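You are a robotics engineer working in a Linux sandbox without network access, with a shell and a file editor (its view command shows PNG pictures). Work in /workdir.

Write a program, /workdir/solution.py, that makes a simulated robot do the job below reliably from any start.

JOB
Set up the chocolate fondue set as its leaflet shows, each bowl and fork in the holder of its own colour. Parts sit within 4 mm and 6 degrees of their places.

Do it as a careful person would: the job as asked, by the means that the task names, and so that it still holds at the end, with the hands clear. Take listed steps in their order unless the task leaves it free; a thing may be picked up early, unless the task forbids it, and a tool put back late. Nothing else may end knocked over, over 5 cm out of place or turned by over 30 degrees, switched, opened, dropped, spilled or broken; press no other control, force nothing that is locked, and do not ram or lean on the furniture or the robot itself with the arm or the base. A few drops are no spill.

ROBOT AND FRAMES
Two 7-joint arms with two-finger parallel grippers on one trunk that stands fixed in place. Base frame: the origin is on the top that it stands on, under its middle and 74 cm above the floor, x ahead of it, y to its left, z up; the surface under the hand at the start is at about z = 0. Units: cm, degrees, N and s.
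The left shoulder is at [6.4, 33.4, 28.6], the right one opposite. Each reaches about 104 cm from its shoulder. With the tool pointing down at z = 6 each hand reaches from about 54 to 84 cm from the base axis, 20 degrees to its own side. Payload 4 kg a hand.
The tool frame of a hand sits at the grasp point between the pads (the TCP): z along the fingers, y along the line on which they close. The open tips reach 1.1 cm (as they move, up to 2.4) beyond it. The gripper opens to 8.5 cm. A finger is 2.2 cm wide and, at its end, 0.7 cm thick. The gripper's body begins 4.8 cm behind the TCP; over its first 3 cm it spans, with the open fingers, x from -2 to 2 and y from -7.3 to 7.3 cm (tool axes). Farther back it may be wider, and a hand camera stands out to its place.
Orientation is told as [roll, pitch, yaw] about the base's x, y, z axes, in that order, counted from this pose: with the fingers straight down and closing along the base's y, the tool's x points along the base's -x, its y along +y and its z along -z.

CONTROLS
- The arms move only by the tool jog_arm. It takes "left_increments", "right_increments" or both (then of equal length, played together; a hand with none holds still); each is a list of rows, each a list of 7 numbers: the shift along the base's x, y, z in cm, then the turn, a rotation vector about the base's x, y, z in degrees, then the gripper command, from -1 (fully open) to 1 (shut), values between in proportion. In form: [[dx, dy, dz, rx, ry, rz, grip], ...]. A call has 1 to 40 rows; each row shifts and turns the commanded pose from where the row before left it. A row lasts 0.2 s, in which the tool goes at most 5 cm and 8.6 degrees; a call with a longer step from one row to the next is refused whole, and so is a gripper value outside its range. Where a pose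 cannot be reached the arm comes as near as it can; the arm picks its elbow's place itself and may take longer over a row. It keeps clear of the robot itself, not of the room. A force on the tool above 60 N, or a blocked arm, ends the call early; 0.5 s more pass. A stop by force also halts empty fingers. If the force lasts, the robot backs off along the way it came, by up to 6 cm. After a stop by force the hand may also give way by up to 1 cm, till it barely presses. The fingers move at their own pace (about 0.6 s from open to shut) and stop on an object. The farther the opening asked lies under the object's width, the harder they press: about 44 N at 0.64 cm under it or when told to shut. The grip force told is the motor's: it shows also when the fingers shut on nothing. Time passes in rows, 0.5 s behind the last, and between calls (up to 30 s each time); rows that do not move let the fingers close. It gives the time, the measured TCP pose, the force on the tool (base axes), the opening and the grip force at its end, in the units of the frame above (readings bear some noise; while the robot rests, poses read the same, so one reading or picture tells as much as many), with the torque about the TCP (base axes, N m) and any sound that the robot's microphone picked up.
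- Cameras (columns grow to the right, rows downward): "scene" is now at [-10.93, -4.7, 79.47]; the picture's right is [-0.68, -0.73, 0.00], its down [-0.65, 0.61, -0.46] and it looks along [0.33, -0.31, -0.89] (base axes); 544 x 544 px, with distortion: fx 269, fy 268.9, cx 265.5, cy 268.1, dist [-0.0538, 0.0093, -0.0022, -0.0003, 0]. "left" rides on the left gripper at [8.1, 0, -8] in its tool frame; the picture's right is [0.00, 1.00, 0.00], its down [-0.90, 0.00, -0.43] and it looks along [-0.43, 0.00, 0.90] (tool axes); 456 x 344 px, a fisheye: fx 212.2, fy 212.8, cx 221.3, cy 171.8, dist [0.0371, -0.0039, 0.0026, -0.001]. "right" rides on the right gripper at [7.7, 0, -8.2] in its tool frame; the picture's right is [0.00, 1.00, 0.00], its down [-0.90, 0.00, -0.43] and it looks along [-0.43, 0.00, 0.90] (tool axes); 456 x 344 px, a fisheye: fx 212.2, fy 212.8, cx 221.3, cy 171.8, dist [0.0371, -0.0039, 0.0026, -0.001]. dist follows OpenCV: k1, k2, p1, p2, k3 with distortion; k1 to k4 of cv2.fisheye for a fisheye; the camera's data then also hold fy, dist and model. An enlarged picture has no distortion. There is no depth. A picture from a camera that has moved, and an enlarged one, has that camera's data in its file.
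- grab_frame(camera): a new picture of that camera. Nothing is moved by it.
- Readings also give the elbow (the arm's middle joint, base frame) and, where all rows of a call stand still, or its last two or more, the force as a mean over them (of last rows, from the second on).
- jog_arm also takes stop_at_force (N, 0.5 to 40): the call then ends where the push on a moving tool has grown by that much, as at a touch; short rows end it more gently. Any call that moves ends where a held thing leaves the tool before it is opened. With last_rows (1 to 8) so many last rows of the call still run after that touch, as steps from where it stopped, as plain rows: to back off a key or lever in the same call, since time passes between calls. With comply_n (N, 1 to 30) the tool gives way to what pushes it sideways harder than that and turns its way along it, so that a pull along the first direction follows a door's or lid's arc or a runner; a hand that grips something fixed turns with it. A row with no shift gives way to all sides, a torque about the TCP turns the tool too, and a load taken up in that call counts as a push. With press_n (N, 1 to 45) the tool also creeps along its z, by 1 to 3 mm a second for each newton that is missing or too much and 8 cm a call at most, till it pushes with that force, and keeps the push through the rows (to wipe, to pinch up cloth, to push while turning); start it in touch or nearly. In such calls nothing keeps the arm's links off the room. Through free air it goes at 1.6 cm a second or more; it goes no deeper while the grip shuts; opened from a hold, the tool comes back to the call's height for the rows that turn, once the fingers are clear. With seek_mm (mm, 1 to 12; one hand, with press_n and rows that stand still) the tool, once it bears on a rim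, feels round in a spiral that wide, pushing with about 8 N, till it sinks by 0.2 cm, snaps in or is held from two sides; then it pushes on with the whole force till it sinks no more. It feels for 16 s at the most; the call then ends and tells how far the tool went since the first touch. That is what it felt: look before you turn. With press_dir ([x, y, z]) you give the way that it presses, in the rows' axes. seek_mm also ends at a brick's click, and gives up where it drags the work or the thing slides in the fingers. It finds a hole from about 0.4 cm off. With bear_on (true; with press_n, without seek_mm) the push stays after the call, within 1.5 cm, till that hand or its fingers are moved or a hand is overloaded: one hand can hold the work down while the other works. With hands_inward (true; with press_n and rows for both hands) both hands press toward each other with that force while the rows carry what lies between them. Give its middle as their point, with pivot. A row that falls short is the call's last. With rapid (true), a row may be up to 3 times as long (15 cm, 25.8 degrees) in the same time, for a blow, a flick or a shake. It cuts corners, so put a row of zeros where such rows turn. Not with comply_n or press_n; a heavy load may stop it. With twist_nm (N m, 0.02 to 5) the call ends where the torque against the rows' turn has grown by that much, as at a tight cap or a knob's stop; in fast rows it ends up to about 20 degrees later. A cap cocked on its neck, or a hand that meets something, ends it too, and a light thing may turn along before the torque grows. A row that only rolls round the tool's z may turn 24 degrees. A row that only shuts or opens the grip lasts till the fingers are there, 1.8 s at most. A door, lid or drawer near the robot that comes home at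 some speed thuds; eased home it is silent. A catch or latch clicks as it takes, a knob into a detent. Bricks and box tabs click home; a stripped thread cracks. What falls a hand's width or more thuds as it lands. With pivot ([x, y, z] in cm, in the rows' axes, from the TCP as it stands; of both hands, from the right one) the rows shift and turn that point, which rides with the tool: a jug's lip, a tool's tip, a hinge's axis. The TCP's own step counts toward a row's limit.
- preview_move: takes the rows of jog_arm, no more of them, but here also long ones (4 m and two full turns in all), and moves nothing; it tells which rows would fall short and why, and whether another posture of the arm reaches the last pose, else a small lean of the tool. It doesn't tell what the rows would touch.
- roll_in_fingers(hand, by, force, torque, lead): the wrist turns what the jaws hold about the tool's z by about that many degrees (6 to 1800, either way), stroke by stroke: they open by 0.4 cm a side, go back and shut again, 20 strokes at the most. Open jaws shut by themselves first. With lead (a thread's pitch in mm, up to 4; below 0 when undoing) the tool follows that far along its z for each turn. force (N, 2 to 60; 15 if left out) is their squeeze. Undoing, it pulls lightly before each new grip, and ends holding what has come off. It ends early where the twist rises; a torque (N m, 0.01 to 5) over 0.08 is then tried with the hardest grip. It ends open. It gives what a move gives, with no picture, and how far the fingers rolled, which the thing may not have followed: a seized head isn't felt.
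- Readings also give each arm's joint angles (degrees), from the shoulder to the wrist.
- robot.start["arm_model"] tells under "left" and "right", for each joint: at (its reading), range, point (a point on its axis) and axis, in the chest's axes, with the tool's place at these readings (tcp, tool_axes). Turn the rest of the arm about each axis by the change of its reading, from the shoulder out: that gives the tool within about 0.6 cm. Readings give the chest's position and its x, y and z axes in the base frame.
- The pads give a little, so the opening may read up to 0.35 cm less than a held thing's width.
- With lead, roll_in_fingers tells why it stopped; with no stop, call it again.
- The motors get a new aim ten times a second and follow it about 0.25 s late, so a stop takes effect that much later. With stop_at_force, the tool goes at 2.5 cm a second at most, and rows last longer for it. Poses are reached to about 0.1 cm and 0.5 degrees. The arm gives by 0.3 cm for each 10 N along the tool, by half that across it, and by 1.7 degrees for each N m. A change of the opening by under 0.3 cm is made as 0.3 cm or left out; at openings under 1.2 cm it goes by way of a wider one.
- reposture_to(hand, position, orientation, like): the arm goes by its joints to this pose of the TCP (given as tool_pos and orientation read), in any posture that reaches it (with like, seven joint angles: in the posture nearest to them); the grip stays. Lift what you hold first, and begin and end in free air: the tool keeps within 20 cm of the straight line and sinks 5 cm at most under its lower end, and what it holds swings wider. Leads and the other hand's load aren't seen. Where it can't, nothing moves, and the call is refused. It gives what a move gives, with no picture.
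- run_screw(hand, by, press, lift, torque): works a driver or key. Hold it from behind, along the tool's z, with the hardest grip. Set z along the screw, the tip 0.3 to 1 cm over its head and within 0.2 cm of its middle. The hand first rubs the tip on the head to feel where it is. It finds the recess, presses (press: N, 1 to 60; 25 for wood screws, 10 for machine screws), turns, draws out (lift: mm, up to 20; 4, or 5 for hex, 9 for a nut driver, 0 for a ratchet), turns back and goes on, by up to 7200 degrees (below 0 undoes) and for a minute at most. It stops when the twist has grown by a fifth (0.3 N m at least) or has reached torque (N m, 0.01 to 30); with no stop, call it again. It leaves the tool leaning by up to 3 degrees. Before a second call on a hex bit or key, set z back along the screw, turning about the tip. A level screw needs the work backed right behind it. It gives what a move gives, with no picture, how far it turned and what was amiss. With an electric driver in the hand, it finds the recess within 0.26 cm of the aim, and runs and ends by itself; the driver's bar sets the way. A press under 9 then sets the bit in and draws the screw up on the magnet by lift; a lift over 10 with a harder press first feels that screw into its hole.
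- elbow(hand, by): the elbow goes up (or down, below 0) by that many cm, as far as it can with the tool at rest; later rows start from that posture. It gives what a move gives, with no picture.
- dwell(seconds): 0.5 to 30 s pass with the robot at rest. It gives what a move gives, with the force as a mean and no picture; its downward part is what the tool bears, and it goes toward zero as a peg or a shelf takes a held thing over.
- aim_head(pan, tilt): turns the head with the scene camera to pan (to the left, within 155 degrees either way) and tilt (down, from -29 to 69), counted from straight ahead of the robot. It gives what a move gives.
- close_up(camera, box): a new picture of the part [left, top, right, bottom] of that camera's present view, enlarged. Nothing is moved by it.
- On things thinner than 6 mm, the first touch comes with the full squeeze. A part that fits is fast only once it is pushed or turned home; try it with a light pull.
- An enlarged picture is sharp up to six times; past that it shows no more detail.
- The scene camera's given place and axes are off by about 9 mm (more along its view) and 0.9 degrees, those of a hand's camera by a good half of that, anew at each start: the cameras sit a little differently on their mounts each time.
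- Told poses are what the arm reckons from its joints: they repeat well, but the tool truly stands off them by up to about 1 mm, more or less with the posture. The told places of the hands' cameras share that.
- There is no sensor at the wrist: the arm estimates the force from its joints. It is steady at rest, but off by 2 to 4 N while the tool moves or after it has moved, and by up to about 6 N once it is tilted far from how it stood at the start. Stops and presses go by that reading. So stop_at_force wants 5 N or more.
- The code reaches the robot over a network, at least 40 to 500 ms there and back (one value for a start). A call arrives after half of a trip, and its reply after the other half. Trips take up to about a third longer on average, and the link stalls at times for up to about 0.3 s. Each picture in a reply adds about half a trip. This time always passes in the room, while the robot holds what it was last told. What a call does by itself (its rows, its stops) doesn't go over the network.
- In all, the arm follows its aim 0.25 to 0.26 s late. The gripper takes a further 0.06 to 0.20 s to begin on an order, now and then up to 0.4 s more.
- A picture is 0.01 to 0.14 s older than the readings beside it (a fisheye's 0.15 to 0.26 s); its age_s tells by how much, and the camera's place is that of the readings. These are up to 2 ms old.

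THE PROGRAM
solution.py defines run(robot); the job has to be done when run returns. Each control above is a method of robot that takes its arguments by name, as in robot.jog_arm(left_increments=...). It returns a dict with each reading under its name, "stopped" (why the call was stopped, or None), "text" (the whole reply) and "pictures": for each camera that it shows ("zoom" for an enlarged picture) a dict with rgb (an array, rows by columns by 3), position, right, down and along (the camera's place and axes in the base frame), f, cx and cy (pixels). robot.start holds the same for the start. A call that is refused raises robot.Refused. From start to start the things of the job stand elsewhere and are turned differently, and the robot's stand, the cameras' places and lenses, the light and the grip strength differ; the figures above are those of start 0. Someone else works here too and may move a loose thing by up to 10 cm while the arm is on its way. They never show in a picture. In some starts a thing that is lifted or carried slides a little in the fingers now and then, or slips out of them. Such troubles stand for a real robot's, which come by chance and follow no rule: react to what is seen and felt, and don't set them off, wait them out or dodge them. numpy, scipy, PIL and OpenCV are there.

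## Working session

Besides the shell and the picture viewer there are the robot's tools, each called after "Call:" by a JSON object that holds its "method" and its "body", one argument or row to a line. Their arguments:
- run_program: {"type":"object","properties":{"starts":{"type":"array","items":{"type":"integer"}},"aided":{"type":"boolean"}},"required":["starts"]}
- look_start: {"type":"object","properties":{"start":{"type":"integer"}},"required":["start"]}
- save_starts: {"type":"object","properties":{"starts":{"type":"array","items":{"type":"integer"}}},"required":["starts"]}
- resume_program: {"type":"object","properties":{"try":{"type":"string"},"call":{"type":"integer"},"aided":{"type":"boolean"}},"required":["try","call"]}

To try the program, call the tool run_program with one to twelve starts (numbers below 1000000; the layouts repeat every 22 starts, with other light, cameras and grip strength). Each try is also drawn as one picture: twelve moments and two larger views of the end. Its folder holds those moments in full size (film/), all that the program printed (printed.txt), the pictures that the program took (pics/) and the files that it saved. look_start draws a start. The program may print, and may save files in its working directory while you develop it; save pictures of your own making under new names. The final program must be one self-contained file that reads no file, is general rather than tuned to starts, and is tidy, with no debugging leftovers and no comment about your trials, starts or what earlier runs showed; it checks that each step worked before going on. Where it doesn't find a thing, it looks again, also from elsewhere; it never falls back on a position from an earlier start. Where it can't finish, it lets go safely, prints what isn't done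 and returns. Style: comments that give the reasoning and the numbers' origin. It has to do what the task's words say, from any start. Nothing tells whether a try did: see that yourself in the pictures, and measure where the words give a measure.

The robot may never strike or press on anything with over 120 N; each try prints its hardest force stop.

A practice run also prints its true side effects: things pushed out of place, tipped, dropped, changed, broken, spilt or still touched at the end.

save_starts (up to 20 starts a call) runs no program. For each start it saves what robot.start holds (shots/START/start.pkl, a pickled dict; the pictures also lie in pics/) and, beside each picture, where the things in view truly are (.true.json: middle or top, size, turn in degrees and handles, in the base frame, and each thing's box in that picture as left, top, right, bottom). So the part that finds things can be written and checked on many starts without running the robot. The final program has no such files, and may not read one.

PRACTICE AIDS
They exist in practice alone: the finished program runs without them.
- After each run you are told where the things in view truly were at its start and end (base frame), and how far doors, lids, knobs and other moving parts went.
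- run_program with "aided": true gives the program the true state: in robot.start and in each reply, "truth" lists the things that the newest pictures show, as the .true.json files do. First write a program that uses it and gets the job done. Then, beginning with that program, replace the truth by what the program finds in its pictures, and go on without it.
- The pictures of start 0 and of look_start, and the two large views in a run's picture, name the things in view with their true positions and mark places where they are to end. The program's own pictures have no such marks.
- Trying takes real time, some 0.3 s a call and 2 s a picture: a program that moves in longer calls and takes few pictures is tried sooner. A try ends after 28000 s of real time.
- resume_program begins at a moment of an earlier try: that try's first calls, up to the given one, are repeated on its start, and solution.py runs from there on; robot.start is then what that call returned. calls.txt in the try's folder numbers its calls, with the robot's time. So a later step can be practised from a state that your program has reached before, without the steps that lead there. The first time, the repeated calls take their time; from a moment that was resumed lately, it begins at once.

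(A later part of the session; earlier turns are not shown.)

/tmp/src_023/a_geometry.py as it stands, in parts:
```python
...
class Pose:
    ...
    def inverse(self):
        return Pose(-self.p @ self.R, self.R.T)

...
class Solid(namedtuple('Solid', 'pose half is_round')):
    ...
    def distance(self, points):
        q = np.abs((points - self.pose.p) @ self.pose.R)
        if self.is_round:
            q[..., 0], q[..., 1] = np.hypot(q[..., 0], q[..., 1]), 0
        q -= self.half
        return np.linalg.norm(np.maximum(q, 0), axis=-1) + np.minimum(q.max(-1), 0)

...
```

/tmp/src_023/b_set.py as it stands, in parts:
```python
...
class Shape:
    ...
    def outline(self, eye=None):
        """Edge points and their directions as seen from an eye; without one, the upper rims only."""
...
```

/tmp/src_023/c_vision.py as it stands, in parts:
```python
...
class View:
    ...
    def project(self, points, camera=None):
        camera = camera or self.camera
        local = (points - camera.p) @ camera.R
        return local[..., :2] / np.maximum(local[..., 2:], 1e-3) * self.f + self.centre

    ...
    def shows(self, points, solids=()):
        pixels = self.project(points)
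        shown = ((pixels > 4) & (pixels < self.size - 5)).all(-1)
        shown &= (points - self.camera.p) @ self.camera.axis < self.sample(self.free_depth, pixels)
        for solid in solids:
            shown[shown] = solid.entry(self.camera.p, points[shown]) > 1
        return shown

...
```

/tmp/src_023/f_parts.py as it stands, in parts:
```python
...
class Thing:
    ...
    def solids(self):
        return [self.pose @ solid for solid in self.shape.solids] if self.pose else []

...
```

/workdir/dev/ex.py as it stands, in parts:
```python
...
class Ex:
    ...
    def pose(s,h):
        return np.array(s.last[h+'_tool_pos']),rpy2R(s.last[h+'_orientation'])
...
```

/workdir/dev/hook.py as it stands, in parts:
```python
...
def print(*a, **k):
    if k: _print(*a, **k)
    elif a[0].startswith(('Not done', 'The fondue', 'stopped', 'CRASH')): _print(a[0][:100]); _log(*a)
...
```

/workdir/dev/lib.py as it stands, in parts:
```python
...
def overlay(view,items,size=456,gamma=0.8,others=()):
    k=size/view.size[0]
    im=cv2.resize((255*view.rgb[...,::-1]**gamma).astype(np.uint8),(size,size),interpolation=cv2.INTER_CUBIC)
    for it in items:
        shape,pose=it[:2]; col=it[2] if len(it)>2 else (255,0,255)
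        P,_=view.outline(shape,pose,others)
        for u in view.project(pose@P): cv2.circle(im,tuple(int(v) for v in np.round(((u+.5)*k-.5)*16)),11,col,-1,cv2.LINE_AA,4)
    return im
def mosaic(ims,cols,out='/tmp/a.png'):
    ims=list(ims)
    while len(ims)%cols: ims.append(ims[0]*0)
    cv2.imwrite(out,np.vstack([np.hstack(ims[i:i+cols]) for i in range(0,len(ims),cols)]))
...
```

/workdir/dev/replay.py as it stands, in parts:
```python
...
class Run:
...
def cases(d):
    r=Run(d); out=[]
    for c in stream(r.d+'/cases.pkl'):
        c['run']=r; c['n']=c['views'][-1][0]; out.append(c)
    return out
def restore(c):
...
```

```bash
cd /workdir; head -c 9000 runs/023_start19/log.txt
```

```text
    route top 40 n 16 cpu 0.0
    #2 jog 20 rows t=8 [ 21.22 -65.71  40.  ] F [0.8, 0.2, -0.9] w 8.52 q [-31   6  39  84  -4  91   6] 
    route top 40 n 10 cpu 0.0
    #5 jog 9 rows t=12 [ 36.54 -52.06  39.95] F [-3.1, -1.0, 0.8] w 8.52 q [-12   6  23  84  -2  91   3] 
    route top 40 n 10 cpu 0.0
    #8 jog 9 rows t=16 [ 42.01 -32.99  39.95] F [-1.9, -1.8, 0.1] w 8.52 q [ 6  6  7 83  0 91  1] 
    route top 40 n 10 cpu 0.0
    #11 jog 9 rows t=20 [ 36.53 -13.92  40.  ] F [-1.3, 0.6, 1.0] w 8.52 q [24  7 -9 82  1 91 -1] 
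    route top 40 n 10 cpu 0.0
    #14 jog 9 rows t=25 [21.18 -0.35 39.99] F [-0.1, 0.2, -0.1] w 8.52 q [ 44   8 -25  82   3  91  -3] 
  find board True [ 24.35 -33.84   0.  ] tilt 0.0 vs truth [0.05 0.66 0.  ] tilt 0 foot 0.0 yaw 0 cpu 1.9
    route top 40 n 19 cpu 0.0
    #17 jog 13 rows t=32 [ 25.36 -31.22  27.83] F [-2.8, 3.5, 0.9] w 8.52 q [ 17 -14   9 124   2  70  59] 
    route top 28 n 10 cpu 0.0
    #20 jog 13 rows t=37 [ 27.19 -34.    27.91] F [-1.8, 2.3, -1.3] w 8.52 q [  2 -11   4 122   1  70  -1] 
    route top 28 n 10 cpu 0.0
    #23 jog 13 rows t=42 [ 25.21 -36.5   27.93] F [-0.4, 1.6, -0.7] w 8.52 q [-13 -14  -1 124  -1  70 -61] 
  seat [0.54 0.43 0.26] [ 0.4   0.15 -0.15] board [ 24.35 -34.53   0.  ] vs truth [ 0.05 -0.03  0.  ] tilt 0 foot 0.0 yaw -0
  find rack True [16.25 -4.93  0.  ] tilt 0.0  cpu 3.7
  find lid True [ 37.97 -65.78   0.  ] tilt 0.0 vs truth [0.07 0.02 0.  ] tilt 0 foot 0.0 yaw 126 cpu 1.1
  find pot True [  7.74 -60.55   0.  ] tilt 0.0 vs truth [ 0.02 -0.11  0.  ] tilt 0 foot 0.0 yaw 0 cpu 2.1
  find green bowl True [35.16 -8.96 -0.  ] tilt 0.0 vs truth [ 0.06  0.04 -0.  ] tilt 0 foot 0.0 yaw 62 cpu 1.2
  find yellow bowl True [28.59  3.22 -0.  ] tilt 0.0 vs truth [-0.01 -0.08 -0.  ] tilt 0 foot 0.0 yaw -57 cpu 1.2
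  find red bowl True [  5.29 -23.07   0.  ] tilt 0.0 vs truth [ 0.09 -0.07  0.  ] tilt 0 foot 0.0 yaw -24 cpu 1.3
  find blue bowl True [ 41.65 -18.49  -0.  ] tilt 0.0 vs truth [-0.05  0.01 -0.  ] tilt 0 foot 0.0 yaw -106 cpu 1.3
  find pot ring True [ 22.09 -62.46  -0.  ] tilt 0.0 vs truth [ 0.09  0.04 -0.  ] tilt 0 foot 0.0 yaw 0 cpu 2.7
  find tea light True [ 33.08 -53.87   0.  ] tilt 0.0 vs truth [-0.02  0.03  0.  ] tilt 0 foot 0.0 yaw -12 cpu 1.3
  find burner cup True [ 40.3  -42.42  -0.  ] tilt 0.0 vs truth [-0.    0.08 -0.05] tilt 0 foot 0.0 yaw 84 cpu 1.6
== burner cup #25 [ 40.3  -42.42  -0.  ] tilt 0.0 cost 3.8 polar [ 36.04 -15.36   3.14  -0.58] lean 20 slant 20 w 4.8 way [0. 0. 1.] cpu 0.5
    route top 28 n 11 cpu 0.0
    #26 jog 12 rows t=66 [ 40.77 -42.58  10.05] F [-3.9, 2.7, 1.0] w 6.6 q [-16  37   0 100   0  63   0] 
  measure burner cup 0.93 [ 40.3  -42.47   0.02] tilt 0.0 vs truth [ 0.    0.03 -0.03] tilt 0 foot 0.0 yaw 84
    #29 jog 1 rows t=68 [ 40.76 -42.59  10.09] F [-3.9, 2.7, 1.4] w 6.6 q [-16  37   0 100   0  63   0] 
    #30 jog 15 rows t=72 [ 40.75 -42.59   3.  ] F [-3.7, 0.0, 2.7] w 6.6 q [-16  45   0 102   0  53   0] 
  measure burner cup 0.94 [ 40.29 -42.48   0.03] tilt 0.1 vs truth [-0.01  0.02 -0.02] tilt 0 foot 0.0 yaw 84
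  measure burner cup 0.95 [ 40.31 -42.48   0.03] tilt 0.2 vs truth [ 0.01  0.02 -0.02] tilt 0 foot 0.0 yaw 85
    #33 jog 1 rows t=76 [ 40.76 -42.6    3.04] F [-3.0, -0.3, 2.6] w 4.75 q [-16  45   0 102   0  53   0] 
    #34 jog 3 rows t=77 [ 40.83 -42.61   5.59] F [-2.9, 1.9, -0.9] w 4.75 q [-16  42   0 102   0  56   0] 
    route top 9 n 10 cpu 0.0
    #35 jog 11 rows t=80 [ 24.84 -34.6    8.48] F [-0.7, 0.2, -3.1] w 4.75 q [ -8  25  -3 133   2  42  -2] 
  load 0.92 held [ 0.54 -0.    3.04] [ 0.15 -0.17 -0.06] slid [-0.04 -0.    0.04] vs truth [-0.06  0.02 -0.04] tilt 0 foot 5.4 yaw 85 cpu 0.1
  measure board 0.93 [ 24.35 -34.56   0.01] tilt 0.1 vs truth [ 0.05 -0.07  0.01] tilt 0 foot 0.0 yaw -0
  hover errors [0.02 3.79 0.3  0.  ]
    #39 jog 3 rows t=84 [ 24.85 -34.62   6.02] F [-3.4, 1.6, 0.3] w 4.75 q [ -7  29  -3 134   2  36  -2] 
    #40 jog 7 rows t=86 [ 24.87 -34.61   4.64] F [-3.8, 2.7, 2.3] w 4.75 q [ -7  32  -2 135   2  33  -3] stopped in row 7 (right hand): the force on the tool changed by as muc
    #41 jog 1 rows t=87 [ 24.86 -34.61   4.63] F [-3.8, 2.5, 1.8] w 5.76 q [ -7  32  -2 135   2  33  -3] 
    #42 jog 6 rows t=89 [ 24.87 -34.62  11.64] F [-2.0, 2.6, -1.7] w 5.76 q [ -8  20  -3 131   1  49  -2] 
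  measure board 0.94 [ 24.36 -34.55  -0.  ] tilt 0.1 vs truth [ 0.07 -0.06 -0.  ] tilt 0 foot 0.0 yaw -0
  measure burner cup 0.92 [ 24.42 -34.58   1.61] tilt 0.3 vs truth [ 0.02  0.02 -0.04] tilt 0 foot 1.6 yaw 85
  SEAT burner cup True [0.06 0.02 0.17 0.  ]
  PUT burner cup t=90
== tea light #45 [ 33.08 -53.87   0.  ] tilt 0.0 cost 3.0 polar [ 34.66 -37.65   3.3   -2.34] lean 15 slant 15 w 3.8 way [0. 0. 1.] cpu 0.6
    route top 12 n 12 cpu 0.0
    #46 jog 9 rows t=95 [ 33.45 -54.2   10.31] F [-4.8, 3.3, -0.9] w 5.76 q [-32  32   9 108  -6  56   4] 
  measure tea light 0.98 [ 33.05 -53.91   0.08] tilt 0.0 vs truth [-0.05 -0.02  0.08] tilt 0 foot 0.0 yaw -12
    #49 jog 1 rows t=97 [ 33.48 -54.19  10.42] F [-5.3, 3.0, -1.3] w 5.76 q [-32  32   9 108  -6  56   4] 
    #50 jog 15 rows t=100 [ 33.44 -54.21   7.16] F [-0.9, 1.3, 0.3] w 5.76 q [-32  36   9 109  -7  51   5] stopped in row 9 (right hand): the force on the tool changed by as muc
  !! Setback in take : the fingers met something
    #51 jog 1 rows t=101 [ 33.44 -54.21   7.15] F [-1.1, 1.2, 0.5] w 6.76 q [-32  36   9 109  -7  51   5] 
    #52 jog 4 rows t=102 [ 33.43 -54.19  10.42] F [0.1, 0.8, -1.6] w 6.76 q [-32  32   9 108  -6  56   4] 
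    #53 jog 6 rows t=104 [ 33.45 -54.32  20.09] F [-2.9, 1.6, 0.6] w 6.76 q [-31  23  10 101  -4  72   3] 
    #54 jog 1 rows t=105 [ 33.51 -54.25  20.07] F [-3.1, 1.6, 0.8] w 8.52 q [-31  23  10 101  -4  72   2] 
    route top 24 n 10 cpu 0.0
    #55 jog 13 rows t=108 [ 32.39 -56.02  24.41] F [-1.0, 2.5, -0.8] w 8.52 q [-22  10  23 109  -5  62 -61] 
    route top 24 n 10 cpu 0.0
    #58 jog 13 rows t=113 [ 34.85 -55.26  24.38] F [-2.3, 0.5, 1.0] w 8.52 q [-27  12  13 106  -3  63   3] 
    route top 24 n 10 cpu 0.0
    #61 jog 13 rows t=118 [ 34.91 -52.75  24.39] F [0.5, 0.0, 0.0] w 8.52 q [-32  10   3 108   0  62  67] 
   cands 0.66 [ 32.93 -53.63   0.06] tilt 10.0; 0.66 [ 32.93 -53.63   0.06] tilt 10.0; 0.66 [ 32.9  -53.65   0.08] tilt 10.2; 0.66 [ 32.9  -53.65   0.08] tilt 10.2;
    route top 24 n 18 cpu 0.0
    #64 jog 22 rows t=130 [ 33.22 -52.76  14.67] F [-1.5, 0.4, 3.3] w 8.52 q [-17  18  25 121 -11  44 -49] 
    route top 15 n 16 cpu 0.0
    #67 jog 20 rows t=136 [ 32.13 -54.16  14.7 ] F [-1.7, 1.8, 1.5] w 8.52 q [-41  17  -2 120   1  42  60] 
   cands 0.20 [ 33.03 -53.87   1.59] tilt 177.5; 0.20 [ 33.04 -53.87   1.6 ] tilt 177.3; 0.20 [ 33.04 -53.87   1.59] tilt 177.1; 0.20 [ 32.98 -53.81  -0.  ] tilt 2.9;
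  measure tea light 0.94 [ 33.04 -53.87   1.61] tilt 179.2 vs truth [-0.07  0.04  0.01] tilt 0 foot 0.0 yaw 41
  REFIND tea light True #69 [ 33.04 -53.87   1.61] tilt 179.2 [([33.1, -53.9, 0.8], 0)] cpu 7.6
== tea light #69 [ 33.04 -53.87   1.61] tilt 179.2 cost 71.8 polar [ 34.93 -37.24   2.66  17.53] lean 45 slant 136 w 3.8 way [0. 0. 1.] cpu 0.8
    route top 15 n 11 cpu 0.0
    #70 jog 12 rows t=145 [ 33.89 -54.14   9.57] F [-3.8, 2.0, 1.4] w 4.92 q [-25  54  10  81   2  90  14] 
  measure tea light 0.93 [ 33.1  -53.9    1.65] tilt 179.8 vs truth [-0.    0.    0.05] tilt 0 foot 0.0 yaw 41
    #73 jog 1 rows t=147 [ 33.98 -54.18   9.62] F [-4.3, 0.2, 1.9] w 4.92 q [-25  54  10  81   2  89  14] 
    #74 jog 15 rows t=151 [ 33.99 -54.2    2.58] F [-3.6, 0.9, 1.5] w 4.92 q [-25  61  10  81   1  82  13] 
  measure tea light 0.87 [ 33.13 -53.94   1.65] tilt 179.6 vs truth [ 0.03 -0.04  0.05] tilt 0 foot 0.0 yaw 41
  measure tea light 0.86 [ 33.1  -53.91   1.65] tilt 179.8 vs truth [ 0.   -0.01  0.05] tilt 0 foot 0.0 yaw 41
    #77 jog 1 rows t=155 [ 34.   -54.2    2.61] F [-3.7, 1.1, 1.9] w 3.76 q [-25  61  10  81   1  82  13] 
    #78 jog 8 rows t=157 [ 34.01 -54.16  10.14] F [-2.8, -0.1, -1.8] w 3.76 q [-25  53  10  81   2  90  14] 
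  !! Setback in hover : it cannot be set in as it is held
    #79 jog 30 rows t=177 [ 33.93 -54.2    2.61] F [-4.6, 0.4, 3.1] w 3.76 q [-25  61  10  81   1  82  13] stopped in row 28 (right hand): the force on the tool changed by as mu
    #80 jog 1 rows t=178 [ 33.93 -54.2    2.61] F [-4.4, 0.5, 2.5] w 4.72 q [-25  61  10  81   1  82  13] 
    #81 jog 6 rows t=180 [ 34.   -54.19   9.63] F [-1.8, 0.3, -1.8] w 4.72 q [-25  53  10  81   2  89  14] 
    #82 jog 1 rows t=181 [ 34.   -54.19   9.61] F [-2.0, 0.4, -1.7] w 5.71 q [-25  54  10  81   2  89  14] 
    #83 jog 7 rows t=183 [ 33.97 -54.16  20.02] F [-4.5, 1.3, -2.9] w 5.71 q [-25  44  11  78   4 102  15] 
    #84 jog 1 rows t=184 [ 33.97 -54.16  19.99] F [-4.9, 0.9, -2.5] w 8.52 q [-25  44  11  78   4 102  15] 
    route top 24 n 13 cpu 0.0
    #85 jog 17 rows t=188 [ 32.4  -55.95  24.45] F [-0.8, 0.9, -2.3] w 8.52 q [-16  10  30 108  -6  63 -60] 
    route top 24 n 10 cpu 0.0
    #88 jog 13 rows t=194 [ 3
```

```bash
cd /workdir; cat > /tmp/st.py <<'E'
import sys;sys.path.insert(0,'/workdir/dev')
from replay import *
r=Run('023_start19')
for n in (49,50): print(r.calls[n][1]); print(r.calls[n][2]['text'][-900:]); print()
E
python3 /tmp/st.py | cut -c1-700; grep -n -B12 -A3 'fingers met' runs/023_start23/log.txt | cut -c1-220
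```

```text
{'right_increments': [[-0.02970684890591002, -0.050451376425989736, 0.07804568813687851, 0.010941949095458089, 0.010363321560351024, -0.007356243614968216, -0.3176470588235294]]}
t: 97.3
left_tool_pos: [59.7, 33.02, 39.05]
left_orientation: [-0.1, -0.1, 42.3]
left_wrist_force: [1.1, -1.0, -0.3]
left_moment: [0.21, 0.08, -0.19]
left_grip_width: 8.52
left_finger_force: 0.1
left_joint angles: [-1.1, 32.9, -2.2, 46.0, 1.2, 101.0, 137.2]
left_elbow: [28.8, 33.99, 63.9]
right_tool_pos: [33.48, -54.19, 10.42]
right_orientation: [-0.1, -15.1, 140.2]
right_wrist_force: [-5.3, 3.0, -1.3]
right_moment: [-0.67, -0.2, -0.11]
right_grip_width: 5.76
right_finger_force: 0.0
right_joint angles: [-31.8, 32.1, 9.2, 107.7, -5.9, 55.8, 4.4]
right_elbow: [24.81, -45.29, 64.21]
right joints allow a turn about the tool's z of: [240.0, -250.0]
chest position: [0.02, -0.01, 28.59]
chest axes: [[1.0, 0.0, 0.0], [0.0, 1.0, 0.0], [0.0, 0.0, 1.0]]
head pan, tilt: [-35.3, 59.0]

{'right_increments': [[0.0, 0.0, -0.46666666669743684, 0.0, 0.0, 0.0, -0.3176470588235294], [0.0, 0.0, -0.46666666669743506, 0.0, 0.0, 0.0, -0.3176470588235294], [0.0, 0.0, -0.46666666669743684, 0.0, 0.0, 0.0, -0.3176470588235294], [0.0, 0.0, -0.46666666669743506, 0.0, 0.0, 0.0, -0.3176470588235294], [0.0, 0.0, -0.46666666669743506, 0.0, 0.0, 0.0, -0.3176470588235294], [0.0, 0.0, -0.4666666666974377, 0.0, 0.0, 0.0, -0.3176470588235294], [0.0, 0.0, -0.46666666669743595, 0.0, 0.0, 0.0, -0.3176470588235294], [0.0, 0.0, -0.46666666669743506, 0.0, 0.0, 0.0, -0.3176470588235294], [0.0, 0.0, -0.46666666669743595, 0.0, 0.0, 0.0, -0.3176470588235294], [0.0, 0.0, -0.46666666669743595, 0.0, 0.0, 0.0, -

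left_orientation: [-0.1, -0.1, 42.3]
left_wrist_force: [0.9, -0.9, -0.4]
left_moment: [0.18, 0.06, -0.19]
left_grip_width: 8.52
left_finger_force: 0.0
left_joint angles: [-1.1, 32.9, -2.2, 46.0, 1.2, 101.0, 137.2]
left_elbow: [28.8, 33.99, 63.9]
right_tool_pos: [33.44, -54.21, 7.16]
right_orientation: [-0.1, -15.1, 140.2]
right_wrist_force: [-0.9, 1.3, 0.3]
right_moment: [-0.35, -0.01, -0.13]
right_grip_width: 5.76
right_finger_force: 0.1
right_joint angles: [-32.2, 35.8, 8.8, 109.2, -6.6, 50.7, 5.1]
right_elbow: [26.61, -46.61, 62.72]
right joints allow a turn about the tool's z of: [240.0, -250.0]
chest position: [0.02, -0.01, 28.59]
chest axes: [[1.0, 0.0, 0.0], [0.0, 1.0, 0.0], [0.0, 0.0, 1.0]]
head pan, tilt: [-35.3, 59.0]
stopped in row 9 (right hand): the force on the tool changed by as much as was asked; the commanded pose now lies on the row's line, as far along as the tool got

182-    #164 jog 1 rows t=286 [ 29.85 -39.31  10.64] F [2.3, -0.7, -0.6] w 3.91 q [-13  16   6 135  -7  33 -28] 
183-    #165 jog 6 rows t=288 [ 29.82 -39.35  17.63] F [2.5, -1.4, -2.5] w 3.91 q [-11   6   7 129  -4  50 -32] 
184-  measure board 0.85 [ 25.81 -42.14  -0.02] tilt 0.1 vs truth [ 0.12 -0.04 -0.02] tilt 0 foot 0.0 yaw 0
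185-  measure pot ring 0.64 [ 25.8  -42.18   7.88] tilt 0.6 vs truth [ 0.1  -0.09 -0.02] tilt 0 foot 7.9 yaw 120
186-  SEAT pot ring True [ 0.06 -0.    0.63  0.06]
187-  PUT pot ring t=289
188-== blue bowl #168 [ 43.8  -37.77  -0.  ] tilt 0.0 cost 1.6 polar [ 38.5  -10.73   4.1    4.63] lean 10 slant 10 w 0.6 way [0. 0. 1.] cpu 1.1
189-    route top 18 n 8 cpu 0.0
190-    #169 jog 10 rows t=294 [ 43.81 -40.16  11.04] F [0.6, -0.2, -0.4] w 2.44 q [-11  32  -2 105   2  54   2] 
191-  measure blue bowl 0.96 [ 43.85 -37.67  -0.08] tilt 0.0 vs truth [ 0.05  0.03 -0.08] tilt 0 foot 0.0 yaw 52
192-    #172 jog 1 rows t=298 [ 43.88 -40.07  11.03] F [1.2, -0.9, -1.9] w 2.44 q [-11  32  -2 104   2  54   2] 
193-    #173 jog 15 rows t=301 [ 43.87 -40.07   4.92] F [2.3, -1.2, -0.2] w 2.44 q [-11  39  -1 107   2  44   2] stopped in row 15 (right hand): the force on the tool changed by as mu
194:  !! Setback in take : the fingers met something
195-    #174 jog 1 rows t=303 [ 43.87 -40.06   4.91] F [2.6, -1.2, -1.2] w 3.45 q [-11  39  -1 107   2  44   2] 
196-    #175 jog 7 rows t=305 [ 43.87 -40.08  11.01] F [1.8, -0.7, -2.0] w 3.45 q [-11  32  -2 105   2  53   3] 
197-    #176 jog 6 rows t=307 [ 43.86 -40.11  20.03] F [1.8, -1.3, -3.3] w 3.45 q [-12  24  -2  98   1  68   3] 
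```

```bash
cd /workdir; sed -n '/== burner cup/,/PUT burner/p' runs/023_start13/log.txt | grep -v route | cut -c1-200 | head -90; ls runs/023_start13/dbg | head -30
```

```text
== burner cup #26 [  7.59 -52.31  -0.  ] tilt 0.0 cost 3.8 polar [ 19.75 -85.33   3.11  -1.68] lean 15 slant 15 w 4.8 way [0. 0. 1.] cpu 0.2
    #27 jog 11 rows t=77 [  7.59 -52.68  10.12] F [0.4, 2.5, 0.8] w 6.59 q [-58  22  36 135 -16  44  20] 
  measure burner cup 0.83 [  7.43 -52.47   0.04] tilt 0.0 vs truth [-0.07 -0.17 -0.01] tilt 0 foot 0.0 yaw -56
    #30 jog 1 rows t=81 [  7.46 -52.82  10.14] F [0.8, 2.1, -0.2] w 6.59 q [-58  22  36 135 -16  44  20] 
    #31 jog 15 rows t=85 [  7.43 -52.86   3.13] F [-1.5, 1.7, 1.1] w 6.59 q [-67  34  26 138 -29  29  31] 
  measure burner cup 0.00 [  7.43 -52.47   0.04] tilt 0.0 vs truth [-0.07 -0.17 -0.01] tilt 0 foot 0.0 yaw -56
  !! Setback in take : it is not where it was
    #34 jog 1 rows t=88 [  7.44 -52.85   3.15] F [-1.3, 1.0, 1.0] w 7.6 q [-67  34  26 138 -29  29  31] 
    #35 jog 8 rows t=91 [  7.44 -52.84  10.17] F [0.1, 1.4, -1.8] w 7.6 q [-58  22  36 135 -16  44  20] 
    #36 jog 6 rows t=93 [  7.48 -52.84  20.05] F [0.1, 1.2, -0.8] w 7.6 q [-50   6  40 126  -3  65   5] 
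    #37 jog 1 rows t=94 [  7.48 -52.83  20.04] F [-0.1, 1.6, -1.4] w 8.53 q [-50   6  40 126  -3  64   4] 
    #38 jog 14 rows t=98 [  9.25 -51.62  24.47] F [-0.6, 0.4, -0.3] w 8.53 q [ -54  -14    8  131   13   64 -100] 
    #41 jog 13 rows t=104 [  7.57 -54.68  24.45] F [0.6, 0.5, 0.3] w 8.53 q [-39 -12  39 127   9  63 -13] 
    #44 jog 13 rows t=110 [  9.62 -53.05  24.44] F [-1.3, 0.6, -0.5] w 8.53 q [-18 -18  46 129  15  65  40] 
   cands 0.63 [  7.61 -52.04   0.33] tilt 11.3; 0.62 [  7.55 -52.41   2.27] tilt 168.5; 0.62 [  7.55 -52.42   2.29] tilt 168.4; 0.62 [  7.61 -52.05   0.3 ] tilt 10.8;
    #49 jog 22 rows t=126 [  6.35 -53.08  15.26] F [-1.0, 0.6, -0.1] w 8.53 q [-67   6  36 137 -14  47 -32] 
    #52 jog 20 rows t=134 [  8.88 -52.92  15.25] F [0.5, 1.0, -0.8] w 8.53 q [-56   5  16 137   8  45  41] 
   cands 0.22 [  7.46 -52.33  -0.09] tilt 0.5; 0.19 [  7.46 -52.33  -0.09] tilt 0.5; 0.10 [  7.17 -52.26   0.25] tilt 9.6; 0.10 [  7.22 -52.06  -0.1 ] tilt 8.0;
  measure burner cup 0.73 [  7.46 -52.33  -0.09] tilt 0.6 vs truth [-0.04 -0.04 -0.14] tilt 0 foot 0.0 yaw -52
  REFIND burner cup True #54 [  7.46 -52.33  -0.09] tilt 0.6 [([7.5, -52.3, 1.1], 0)] cpu 9.0
== burner cup #54 [  7.46 -52.33  -0.09] tilt 0.6 cost 3.7 polar [ 19.79 -85.62   3.01   2.96] lean 16 slant 15 w 4.8 way [0. 0. 1.] cpu 0.2
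    #55 jog 11 rows t=143 [  7.45 -52.73  10.06] F [0.0, 0.6, 0.6] w 6.59 q [-67  20  23 135  -9  42  14] 
  measure burner cup 0.88 [  7.46 -52.4   -0.01] tilt 0.7 vs truth [-0.03 -0.12 -0.06] tilt 0 foot 0.0 yaw -52
    #58 jog 1 rows t=147 [  7.54 -52.8   10.17] F [-0.4, 1.0, 0.6] w 6.59 q [-66  20  23 134  -9  43  14] 
    #59 jog 15 rows t=151 [  7.51 -52.77   3.07] F [0.3, 1.8, 1.3] w 6.59 q [-72  34  17 138 -17  27  21] 
  measure burner cup 0.00 [  7.46 -52.4   -0.01] tilt 0.7 vs truth [-0.03 -0.12 -0.06] tilt 0 foot 0.0 yaw -52
  !! Setback in take : it is not where it was
    #62 jog 1 rows t=154 [  7.52 -52.79   3.1 ] F [0.5, 1.5, 1.4] w 7.6 q [-72  34  17 138 -17  27  21] 
    #63 jog 8 rows t=157 [  7.51 -52.78  10.18] F [0.3, 0.7, -1.2] w 7.6 q [-66  20  24 134  -9  43  14] 
    #64 jog 6 rows t=159 [  7.51 -52.8   20.1 ] F [0.1, 1.0, -0.7] w 7.64 q [-61   6  26 126  -1  65   5] 
    #65 jog 1 rows t=160 [  7.51 -52.81  20.08] F [0.1, 1.0, -0.3] w 8.53 q [-61   6  26 125  -1  65   5] 
    #66 jog 14 rows t=164 [  9.26 -51.57  24.47] F [-0.7, 1.0, -1.9] w 8.53 q [-65 -13  -1 131  11  63 -97] 
    #69 jog 13 rows t=170 [  7.6  -54.6   24.46] F [0.3, 0.9, -0.6] w 8.53 q [-54 -10  27 127   5  62  -8] 
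    #72 jog 13 rows t=176 [  9.65 -52.98  24.42] F [-1.5, 0.0, -0.9] w 8.53 q [-38 -14  33 129   8  63  51] 
   cands 0.66 [  7.58 -52.06   0.4 ] tilt 11.2; 0.66 [  7.63 -52.05   0.35] tilt 11.5; 0.64 [  7.64 -52.07   0.33] tilt 10.8; 0.62 [  7.56 -52.43   2.31] tilt 168.7;
    #75 jog 22 rows t=188 [  6.25 -53.09  15.36] F [0.8, 0.7, 0.7] w 8.53 q [-60   6  45 137 -15  47 -30] 
    #78 jog 20 rows t=196 [  8.84 -52.86  15.28] F [0.1, 0.7, -1.2] w 8.53 q [-50   5  23 137   7  45  42] 
   cands 0.20 [  7.44 -52.36  -0.09] tilt 1.1; 0.19 [  7.44 -52.36  -0.08] tilt 1.4; 0.19 [  7.46 -52.32  -0.13] tilt 0.9; 0.11 [  7.06 -52.23  -0.16] tilt 8.5;
  measure burner cup 0.79 [  7.44 -52.36  -0.09] tilt 1.2 vs truth [-0.03 -0.06 -0.14] tilt 0 foot 0.0 yaw -55
  REFIND burner cup True #80 [  7.44 -52.36  -0.09] tilt 1.2 [([7.5, -52.3, 1.1], 0)] cpu 8.2
== burner cup #80 [  7.44 -52.36  -0.09] tilt 1.2 cost 4.2 polar [ 19.79 -85.37   3.02   9.23] lean 15 slant 15 w 4.8 way [0. 0. 1.] cpu 0.3
    #81 jog 10 rows t=205 [  7.54 -52.67  10.12] F [-1.1, 0.8, 1.3] w 6.59 q [-58  21  29 135  -9  42  19] 
  measure burner cup 0.93 [  7.45 -52.42  -0.01] tilt 0.7 vs truth [-0.04 -0.13 -0.06] tilt 0 foot 0.0 yaw -55
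    #84 jog 1 rows t=208 [  7.53 -52.82  10.11] F [-0.4, 1.2, 0.1] w 6.59 q [-60  21  29 135 -10  42  20] 
    #85 jog 15 rows t=212 [  7.56 -52.77   3.1 ] F [0.1, 1.8, 1.3] w 6.59 q [-67  34  21 138 -19  27  28] 
  measure burner cup 0.00 [  7.45 -52.42  -0.01] tilt 0.7 vs truth [-0.04 -0.13 -0.06] tilt 0 foot 0.0 yaw -55
  !! Setback in take : it is not where it was
    #88 jog 1 rows t=216 [  7.57 -52.79   3.12] F [0.0, 1.6, 1.5] w 7.6 q [-67  34  21 138 -19  27  28] 
    #89 jog 8 rows t=219 [  7.55 -52.81  10.13] F [-0.8, 1.5, -1.8] w 7.6 q [-60  21  29 135 -10  42  20] 
    #90 jog 6 rows t=221 [  7.52 -52.77  20.03] F [-0.1, 0.8, -1.1] w 7.6 q [-54   6  32 126   0  64  10] 
    #91 jog 1 rows t=222 [  7.53 -52.78  20.03] F [-0.2, 0.8, -1.1] w 8.53 q [-54   6  32 126   0  65  10] 
    #92 jog 15 rows t=226 [  9.22 -51.59  24.49] F [0.1, 0.3, -1.4] w 8.53 q [-59 -13   4 131  12  63 -99] 
    #95 jog 13 rows t=232 [  7.58 -54.66  24.49] F [0.4, 1.3, 0.1] w 8.53 q [-45 -12  34 127   7  62 -10] 
    #98 jog 13 rows t=238 [  9.6  -53.    24.41] F [-1.1, 0.2, -1.0] w 8.53 q [-29 -16  40 129  11  64  47] 
   cands 0.61 [  7.58 -52.16   0.28] tilt 7.1; 0.61 [  7.62 -52.13   0.41] tilt 9.4; 0.60 [  7.54 -52.45   2.42] tilt 171.6; 0.59 [  7.28 -51.95   0.34] tilt 15.5;
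    #102 jog 22 rows t=252 [  6.26 -53.14  15.18] F [-1.3, 0.9, 0.7] w 8.53 q [-66   6  38 137 -14  46 -31] 
    #105 jog 20 rows t=259 [  8.81 -52.9   15.15] F [-0.3, 0.8, -0.5] w 8.53 q [-55   6  17 137   8  45  41] 
   cands 0.21 [  7.46 -52.33  -0.1 ] tilt 0.9; 0.15 [  7.47 -52.35  -0.1 ] tilt 0.4; 0.13 [  7.46 -52.35  -0.09] tilt 0.7; 0.10 [  7.1  -52.21  -0.07] tilt 9.1;
  measure burner cup 0.88 [  7.46 -52.35  -0.09] tilt 0.6 vs truth [-0.04 -0.06 -0.14] tilt 0 foot 0.0 yaw -108
  REFIND burner cup True #107 [  7.46 -52.35  -0.09] tilt 0.6 [([7.5, -52.3, 1.1], 0)] cpu 8.2
== burner cup #107 [  7.46 -52.35  -0.09] tilt 0.6 cost 4.2 polar [ 19.8  -85.92   3.01 -13.25] lean 16 slant 15 w 4.8 way [0. 0. 1.] cpu 0.3
    #108 jog 14 rows t=269 [  7.33 -52.71   9.96] F [-0.7, 0.1, 0.5] w 6.59 q [-69  21  26 135 -15  42   9] 
  measure burner cup 0.85 [  7.43 -52.4   -0.04] tilt 0.8 vs truth [-0.07 -0.11 -0.09] tilt 0 foot 0.0 yaw -108
    #111 jog 1 rows t=273 [  7.35 -52.74  10.09] F [-0.8, 0.3, -0.1] w 6.59 q [-69  21  27 135 -15  43   8] 
    #112 jog 15 rows t=277 [  7.3  -52.74   2.92] F [-0.4, 1.7, 1.5] w 6.59 q [-76  34  18 138 -26  27  19] 
  measure burner cup 0.89 [  7.38 -52.45  -0.03] tilt 0.7 vs truth [-0.12 -0.16 -0.08] tilt 0 foot 0.0 yaw -108
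  measure burner cup 0.84 [  7.43 -52.41  -0.03] tilt 0.6 vs truth [-0.07 -0.12 -0.08] tilt 0 foot 0.0 yaw -108
    #115 jog 1 rows t=281 [  7.31 -52.73   2.96] F [0.7, 1.3, 1.2] w 4.81 q [-77  34  18 138 -26  28  19] 
    #116 jog 8 rows t=284 [  7.26 -52.72  10.56] F [-0.9, 2.2, -1.2] w 4.81 q [-69  20  27 135 -14  44   8] 
    #117 jog 27 rows t=290 [ 25.91 -40.57   8.43] F [0.8, -0.2, -1.8] w 4.81 q [-16  23  -2 134   9  38  10] 
  load 0.87 held [ 0.47 -0.03  3.01] [-0.25  0.34  0.08] slid [ 0.03 -0.03  0.02] vs truth [ 0.09  0.06 -0.05] tilt 1 foot 5.4 yaw -107 cpu 0.1
  measure board 0.91 [ 25.7  -40.72  -0.03] tilt 0.2 vs truth [ 0.11  0.08 -0.03] tilt 0 foot 0.0 yaw 0
  hover errors [0.22 3.83 0.53 0.  ]
    #121 jog 3 rows t=295 [ 25.95 -40.7    5.92] F [0.5, 0.4, 0.9] w 4.81 q [-16  28  -2 135  10  32  10] 
    #122 jog 7 rows t=298 [ 25.97 -40.72   4.58] F [0.4, 1.2, 0.7] w 4.81 q [-16  30  -1 135  10  29   9] stopped in row 7 (right hand): the force on the tool changed by as muc
    #123 jog 1 rows t=299 [ 25.97 -40.72   4.57] F [0.1, 1.4, 0.5] w 5.88 q [-16  30  -1 135  10  29   9] 
    #124 jog 6 rows t=301 [ 25.96 -40.67  11.59] F [1.7, 2.1, -0.7] w 5.88 q [-18  18  -3 131   7  45  12] 
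  measure board 0.92 [ 25.68 -40.76  -0.03] tilt 0.1 vs truth [ 0.09  0.04 -0.03] tilt 0 foot 0.0 yaw 1
  measure burner cup 0.91 [ 25.7  -40.69   1.59] tilt 0.2 vs truth [ 0.1   0.01 -0.06] tilt 0 foot 1.6 yaw -107
  SEAT burner cup True [0.07 0.03 0.14 0.  ]
  PUT burner cup t=303
029_burnercup_m.png
033_burnercup_m.png
054_burnercup_m.png
057_burnercup_m.png
061_burnercup_m.png
080_burnercup_m.png
083_burnercup_m.png
087_burnercup_m.png
107_burnercup_m.png
110_burnercup_m.png
114_burnercup_m.png
120_board_m.png
120_burnercup_h.png
127_board_m.png
127_burnercup_m.png
130_tealight_m.png
134_tealight_m.png
140_board_m.png
140_tealight_h.png
147_board_m.png
147_tealight_m.png
150_leg1_m.png
154_leg1_m.png
160_board_m.png
160_leg1_h.png
164_board_m.png
164_leg1_h.png
171_board_m.png
171_leg1_m.png
174_leg2_m.png
```

```bash
cd /workdir; cat > /tmp/st.py <<'E'
import sys;sys.path.insert(0,'/workdir/dev')
from replay import *
cs=[c for c in cases('023_start13') if c['kind']=='measure' and c['n'] in (29,33,114)]
ims=[]
for c in cs:
    j,t,V=restore(c); v=V[-1]
    print(c['n'],v.camera.p,[(th.name,[round(float(s.distance(v.camera.p[None])[0]),2) for s in th.solids if s.distance(v.camera.p[None])[0]<3]) for th in j.things if th.pose and min(s.distance(v.camera.p[None])[0] for s in th.solids)<3])
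    P,_=t.shape.outline(t.pose.inverse()@v.camera.p); print(len(P), v.shows(t.pose@P).sum(), v.shows(t.pose@P,j.solids(t)).sum())
    for th in j.things:
        if th is not t and th.pose:
            k=v.shows(t.pose@P,th.solids).sum()
            if k<v.shows(t.pose@P).sum(): print('  hidden by',th.name,k,th.pose.p)
    ims.append(overlay(v,[(t.shape,t.pose)]))
mosaic(ims[:3],3)
E
python3 /tmp/st.py
```

```text
29 [  8.11 -62.38  15.29] []
137 137 137
33 [  7.97 -62.53   8.3 ] [('pot', [1.7])]
138 138 0
  hidden by pot 0 [  9.4  -63.71  -0.  ]
114 [  5.83 -62.36   8.09] [('pot', [1.49])]
138 138 35
  hidden by pot 35 [  9.4  -63.71  -0.  ]
114 [  5.83 -62.36   8.09] [('pot', [1.49])]
138 138 35
  hidden by pot 35 [  9.4  -63.71  -0.  ]
```

View /tmp/a.png

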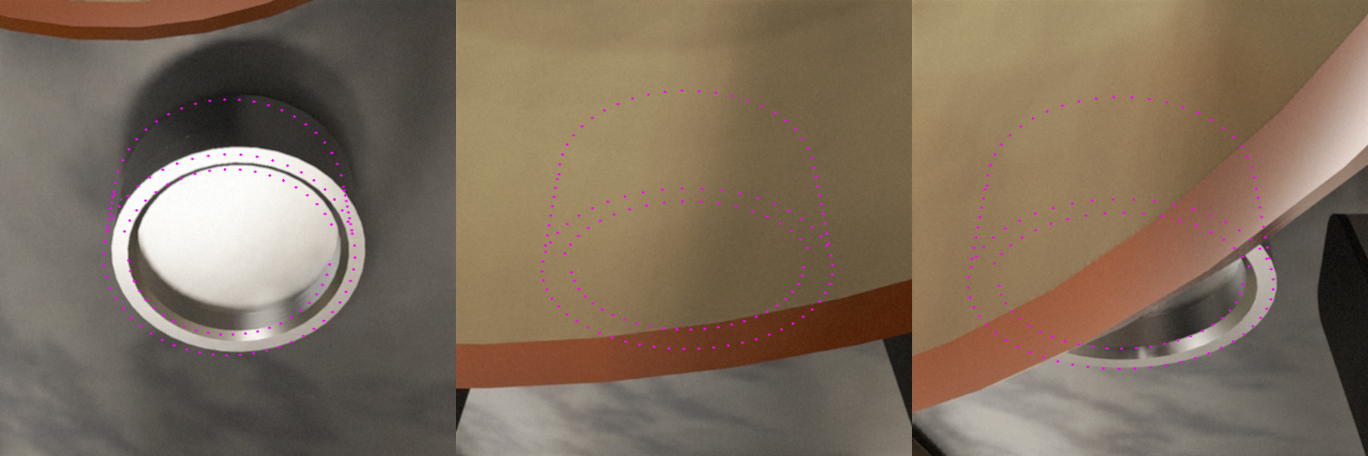

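```bash
cd /workdir; grep -B14 -A3 'DROP' runs/023_start16/log.txt | cut -c1-230; cat > /tmp/st.py <<'E'
import sys;sys.path.insert(0,'/workdir/dev')
from replay import *
cs=[c for c in cases('023_start19') if c['kind']=='find_fallen']
print([(c['n'],len(c['views'])) for c in cs])
r=cs[0]['run']
ims=[]
for n in (66,69):
    ims.append(cv2.resize(r.calls[n][2]['pictures']['zoom']['rgb'][...,::-1],(456,456)))
for c in cs:
    if len(ims)<6 and any(t['name']=='tea light' and t['tilt']>45 for t in r.calls[c['n']][2].get('truth',[])):
        j,t,V=restore(c); tt=[t for t in r.calls[c['n']][2]['truth'] if t['name']=='tea light'][0]; print(c['n'],tt)
        for v in V[:4]:
            u=v.project(np.array(tt['centre'])).astype(int); im=(255*v.rgb[...,::-1]).astype(np.uint8); im=cv2.copyMakeBorder(im,60,60,60,60,0)
            if (u>0).all() and (u<v.size).all(): ims.append(cv2.resize(im[u[1]:u[1]+120,u[0]:u[0]+120],(456,456),interpolation=cv2.INTER_CUBIC))
mosaic(ims[:6],3)
E
python3 /tmp/st.py
```

```text
  measure yellow bowl 0.96 [ 17.94 -30.63   1.57] tilt 0.1 vs truth [ 0.04 -0.03 -0.03] tilt 0 foot 1.6 yaw 29
  SEAT yellow bowl True [ 0.09 -0.03  0.05  0.  ]
  PUT yellow bowl t=343
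== green bowl #222 [ 41.5  -29.32  -0.  ] tilt 0.0 cost 0.7 polar [35.79  5.92  3.22 -2.62] lean 5 slant 5 w 5.4 way [0. 0. 1.] cpu 0.4
    route top 13 n 12 cpu 0.0
    #223 jog 10 rows t=346 [ 41.65 -29.36  10.21] F [-1.2, 0.6, 1.4] w 7.23 q [ -2  28 -10 115   6  42  -8] 
  measure green bowl 0.97 [ 41.53 -29.34  -0.04] tilt 0.1 vs truth [-0.06 -0.04 -0.04] tilt 0 foot 0.0 yaw -107
    #226 jog 1 rows t=349 [ 41.69 -29.36  10.21] F [-0.6, 0.6, 1.4] w 7.23 q [ -2  28 -10 115   6  42  -8] 
    #227 jog 15 rows t=352 [ 41.62 -29.31   3.08] F [-1.7, 0.8, 0.3] w 7.23 q [  0  37  -7 118   8  30 -10] 
  measure green bowl 0.98 [ 41.55 -29.31  -0.03] tilt 0.1 vs truth [-0.05 -0.01 -0.03] tilt 0 foot 0.0 yaw -107
  measure green bowl 0.98 [ 41.51 -29.33  -0.06] tilt 0.2 vs truth [-0.08 -0.03 -0.06] tilt 0 foot 0.0 yaw -105
    #230 jog 1 rows t=356 [ 41.63 -29.32   3.12] F [-1.8, 0.8, 0.4] w 5.37 q [  0  37  -7 118   8  30 -10] 
    #231 jog 3 rows t=357 [ 41.7  -29.31   5.81] F [-0.9, 0.5, 0.7] w 5.04 q [  0  33  -8 117   7  35  -9] 
    route top 9 n 6 cpu 0.0
  DROP
    #232 jog 7 rows t=357 [ 41.68 -29.35   5.95] F [-0.6, -0.7, 0.2] w 0.24 q [ -1  33  -8 117   7  35  -9] stopped in row 1 (right hand): the held thing left the tool; the comma
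  !! Setback in travel : stopped in row 1 (right hand): the held thing left the tool; the commanded pose is now the measured one
    #233 jog 1 rows t=358 [ 41.66 -29.36   5.95] F [-0.4, -0.8, 0.2] w 1.2 q [ -1  33  -8 117   7  35  -9] 
[(63, 3), (93, 3), (123, 3), (158, 3), (173, 8), (194, 13), (212, 5), (227, 10), (245, 5), (260, 10), (278, 5), (293, 10), (312, 5), (327, 10)]
158 {'name': 'tea light', 'centre': [40.4, 2.5, 1.9], 'size': [3.8, 3.8, 1.6], 'yaw': -150.0, 'tilt': 90, 'foot_top_z': [-0.4, 4.1]}
173 {'name': 'tea light', 'centre': [40.4, 2.5, 1.9], 'size': [3.8, 3.8, 1.6], 'yaw': -150.0, 'tilt': 90, 'foot_top_z': [-0.4, 4.1]}
```

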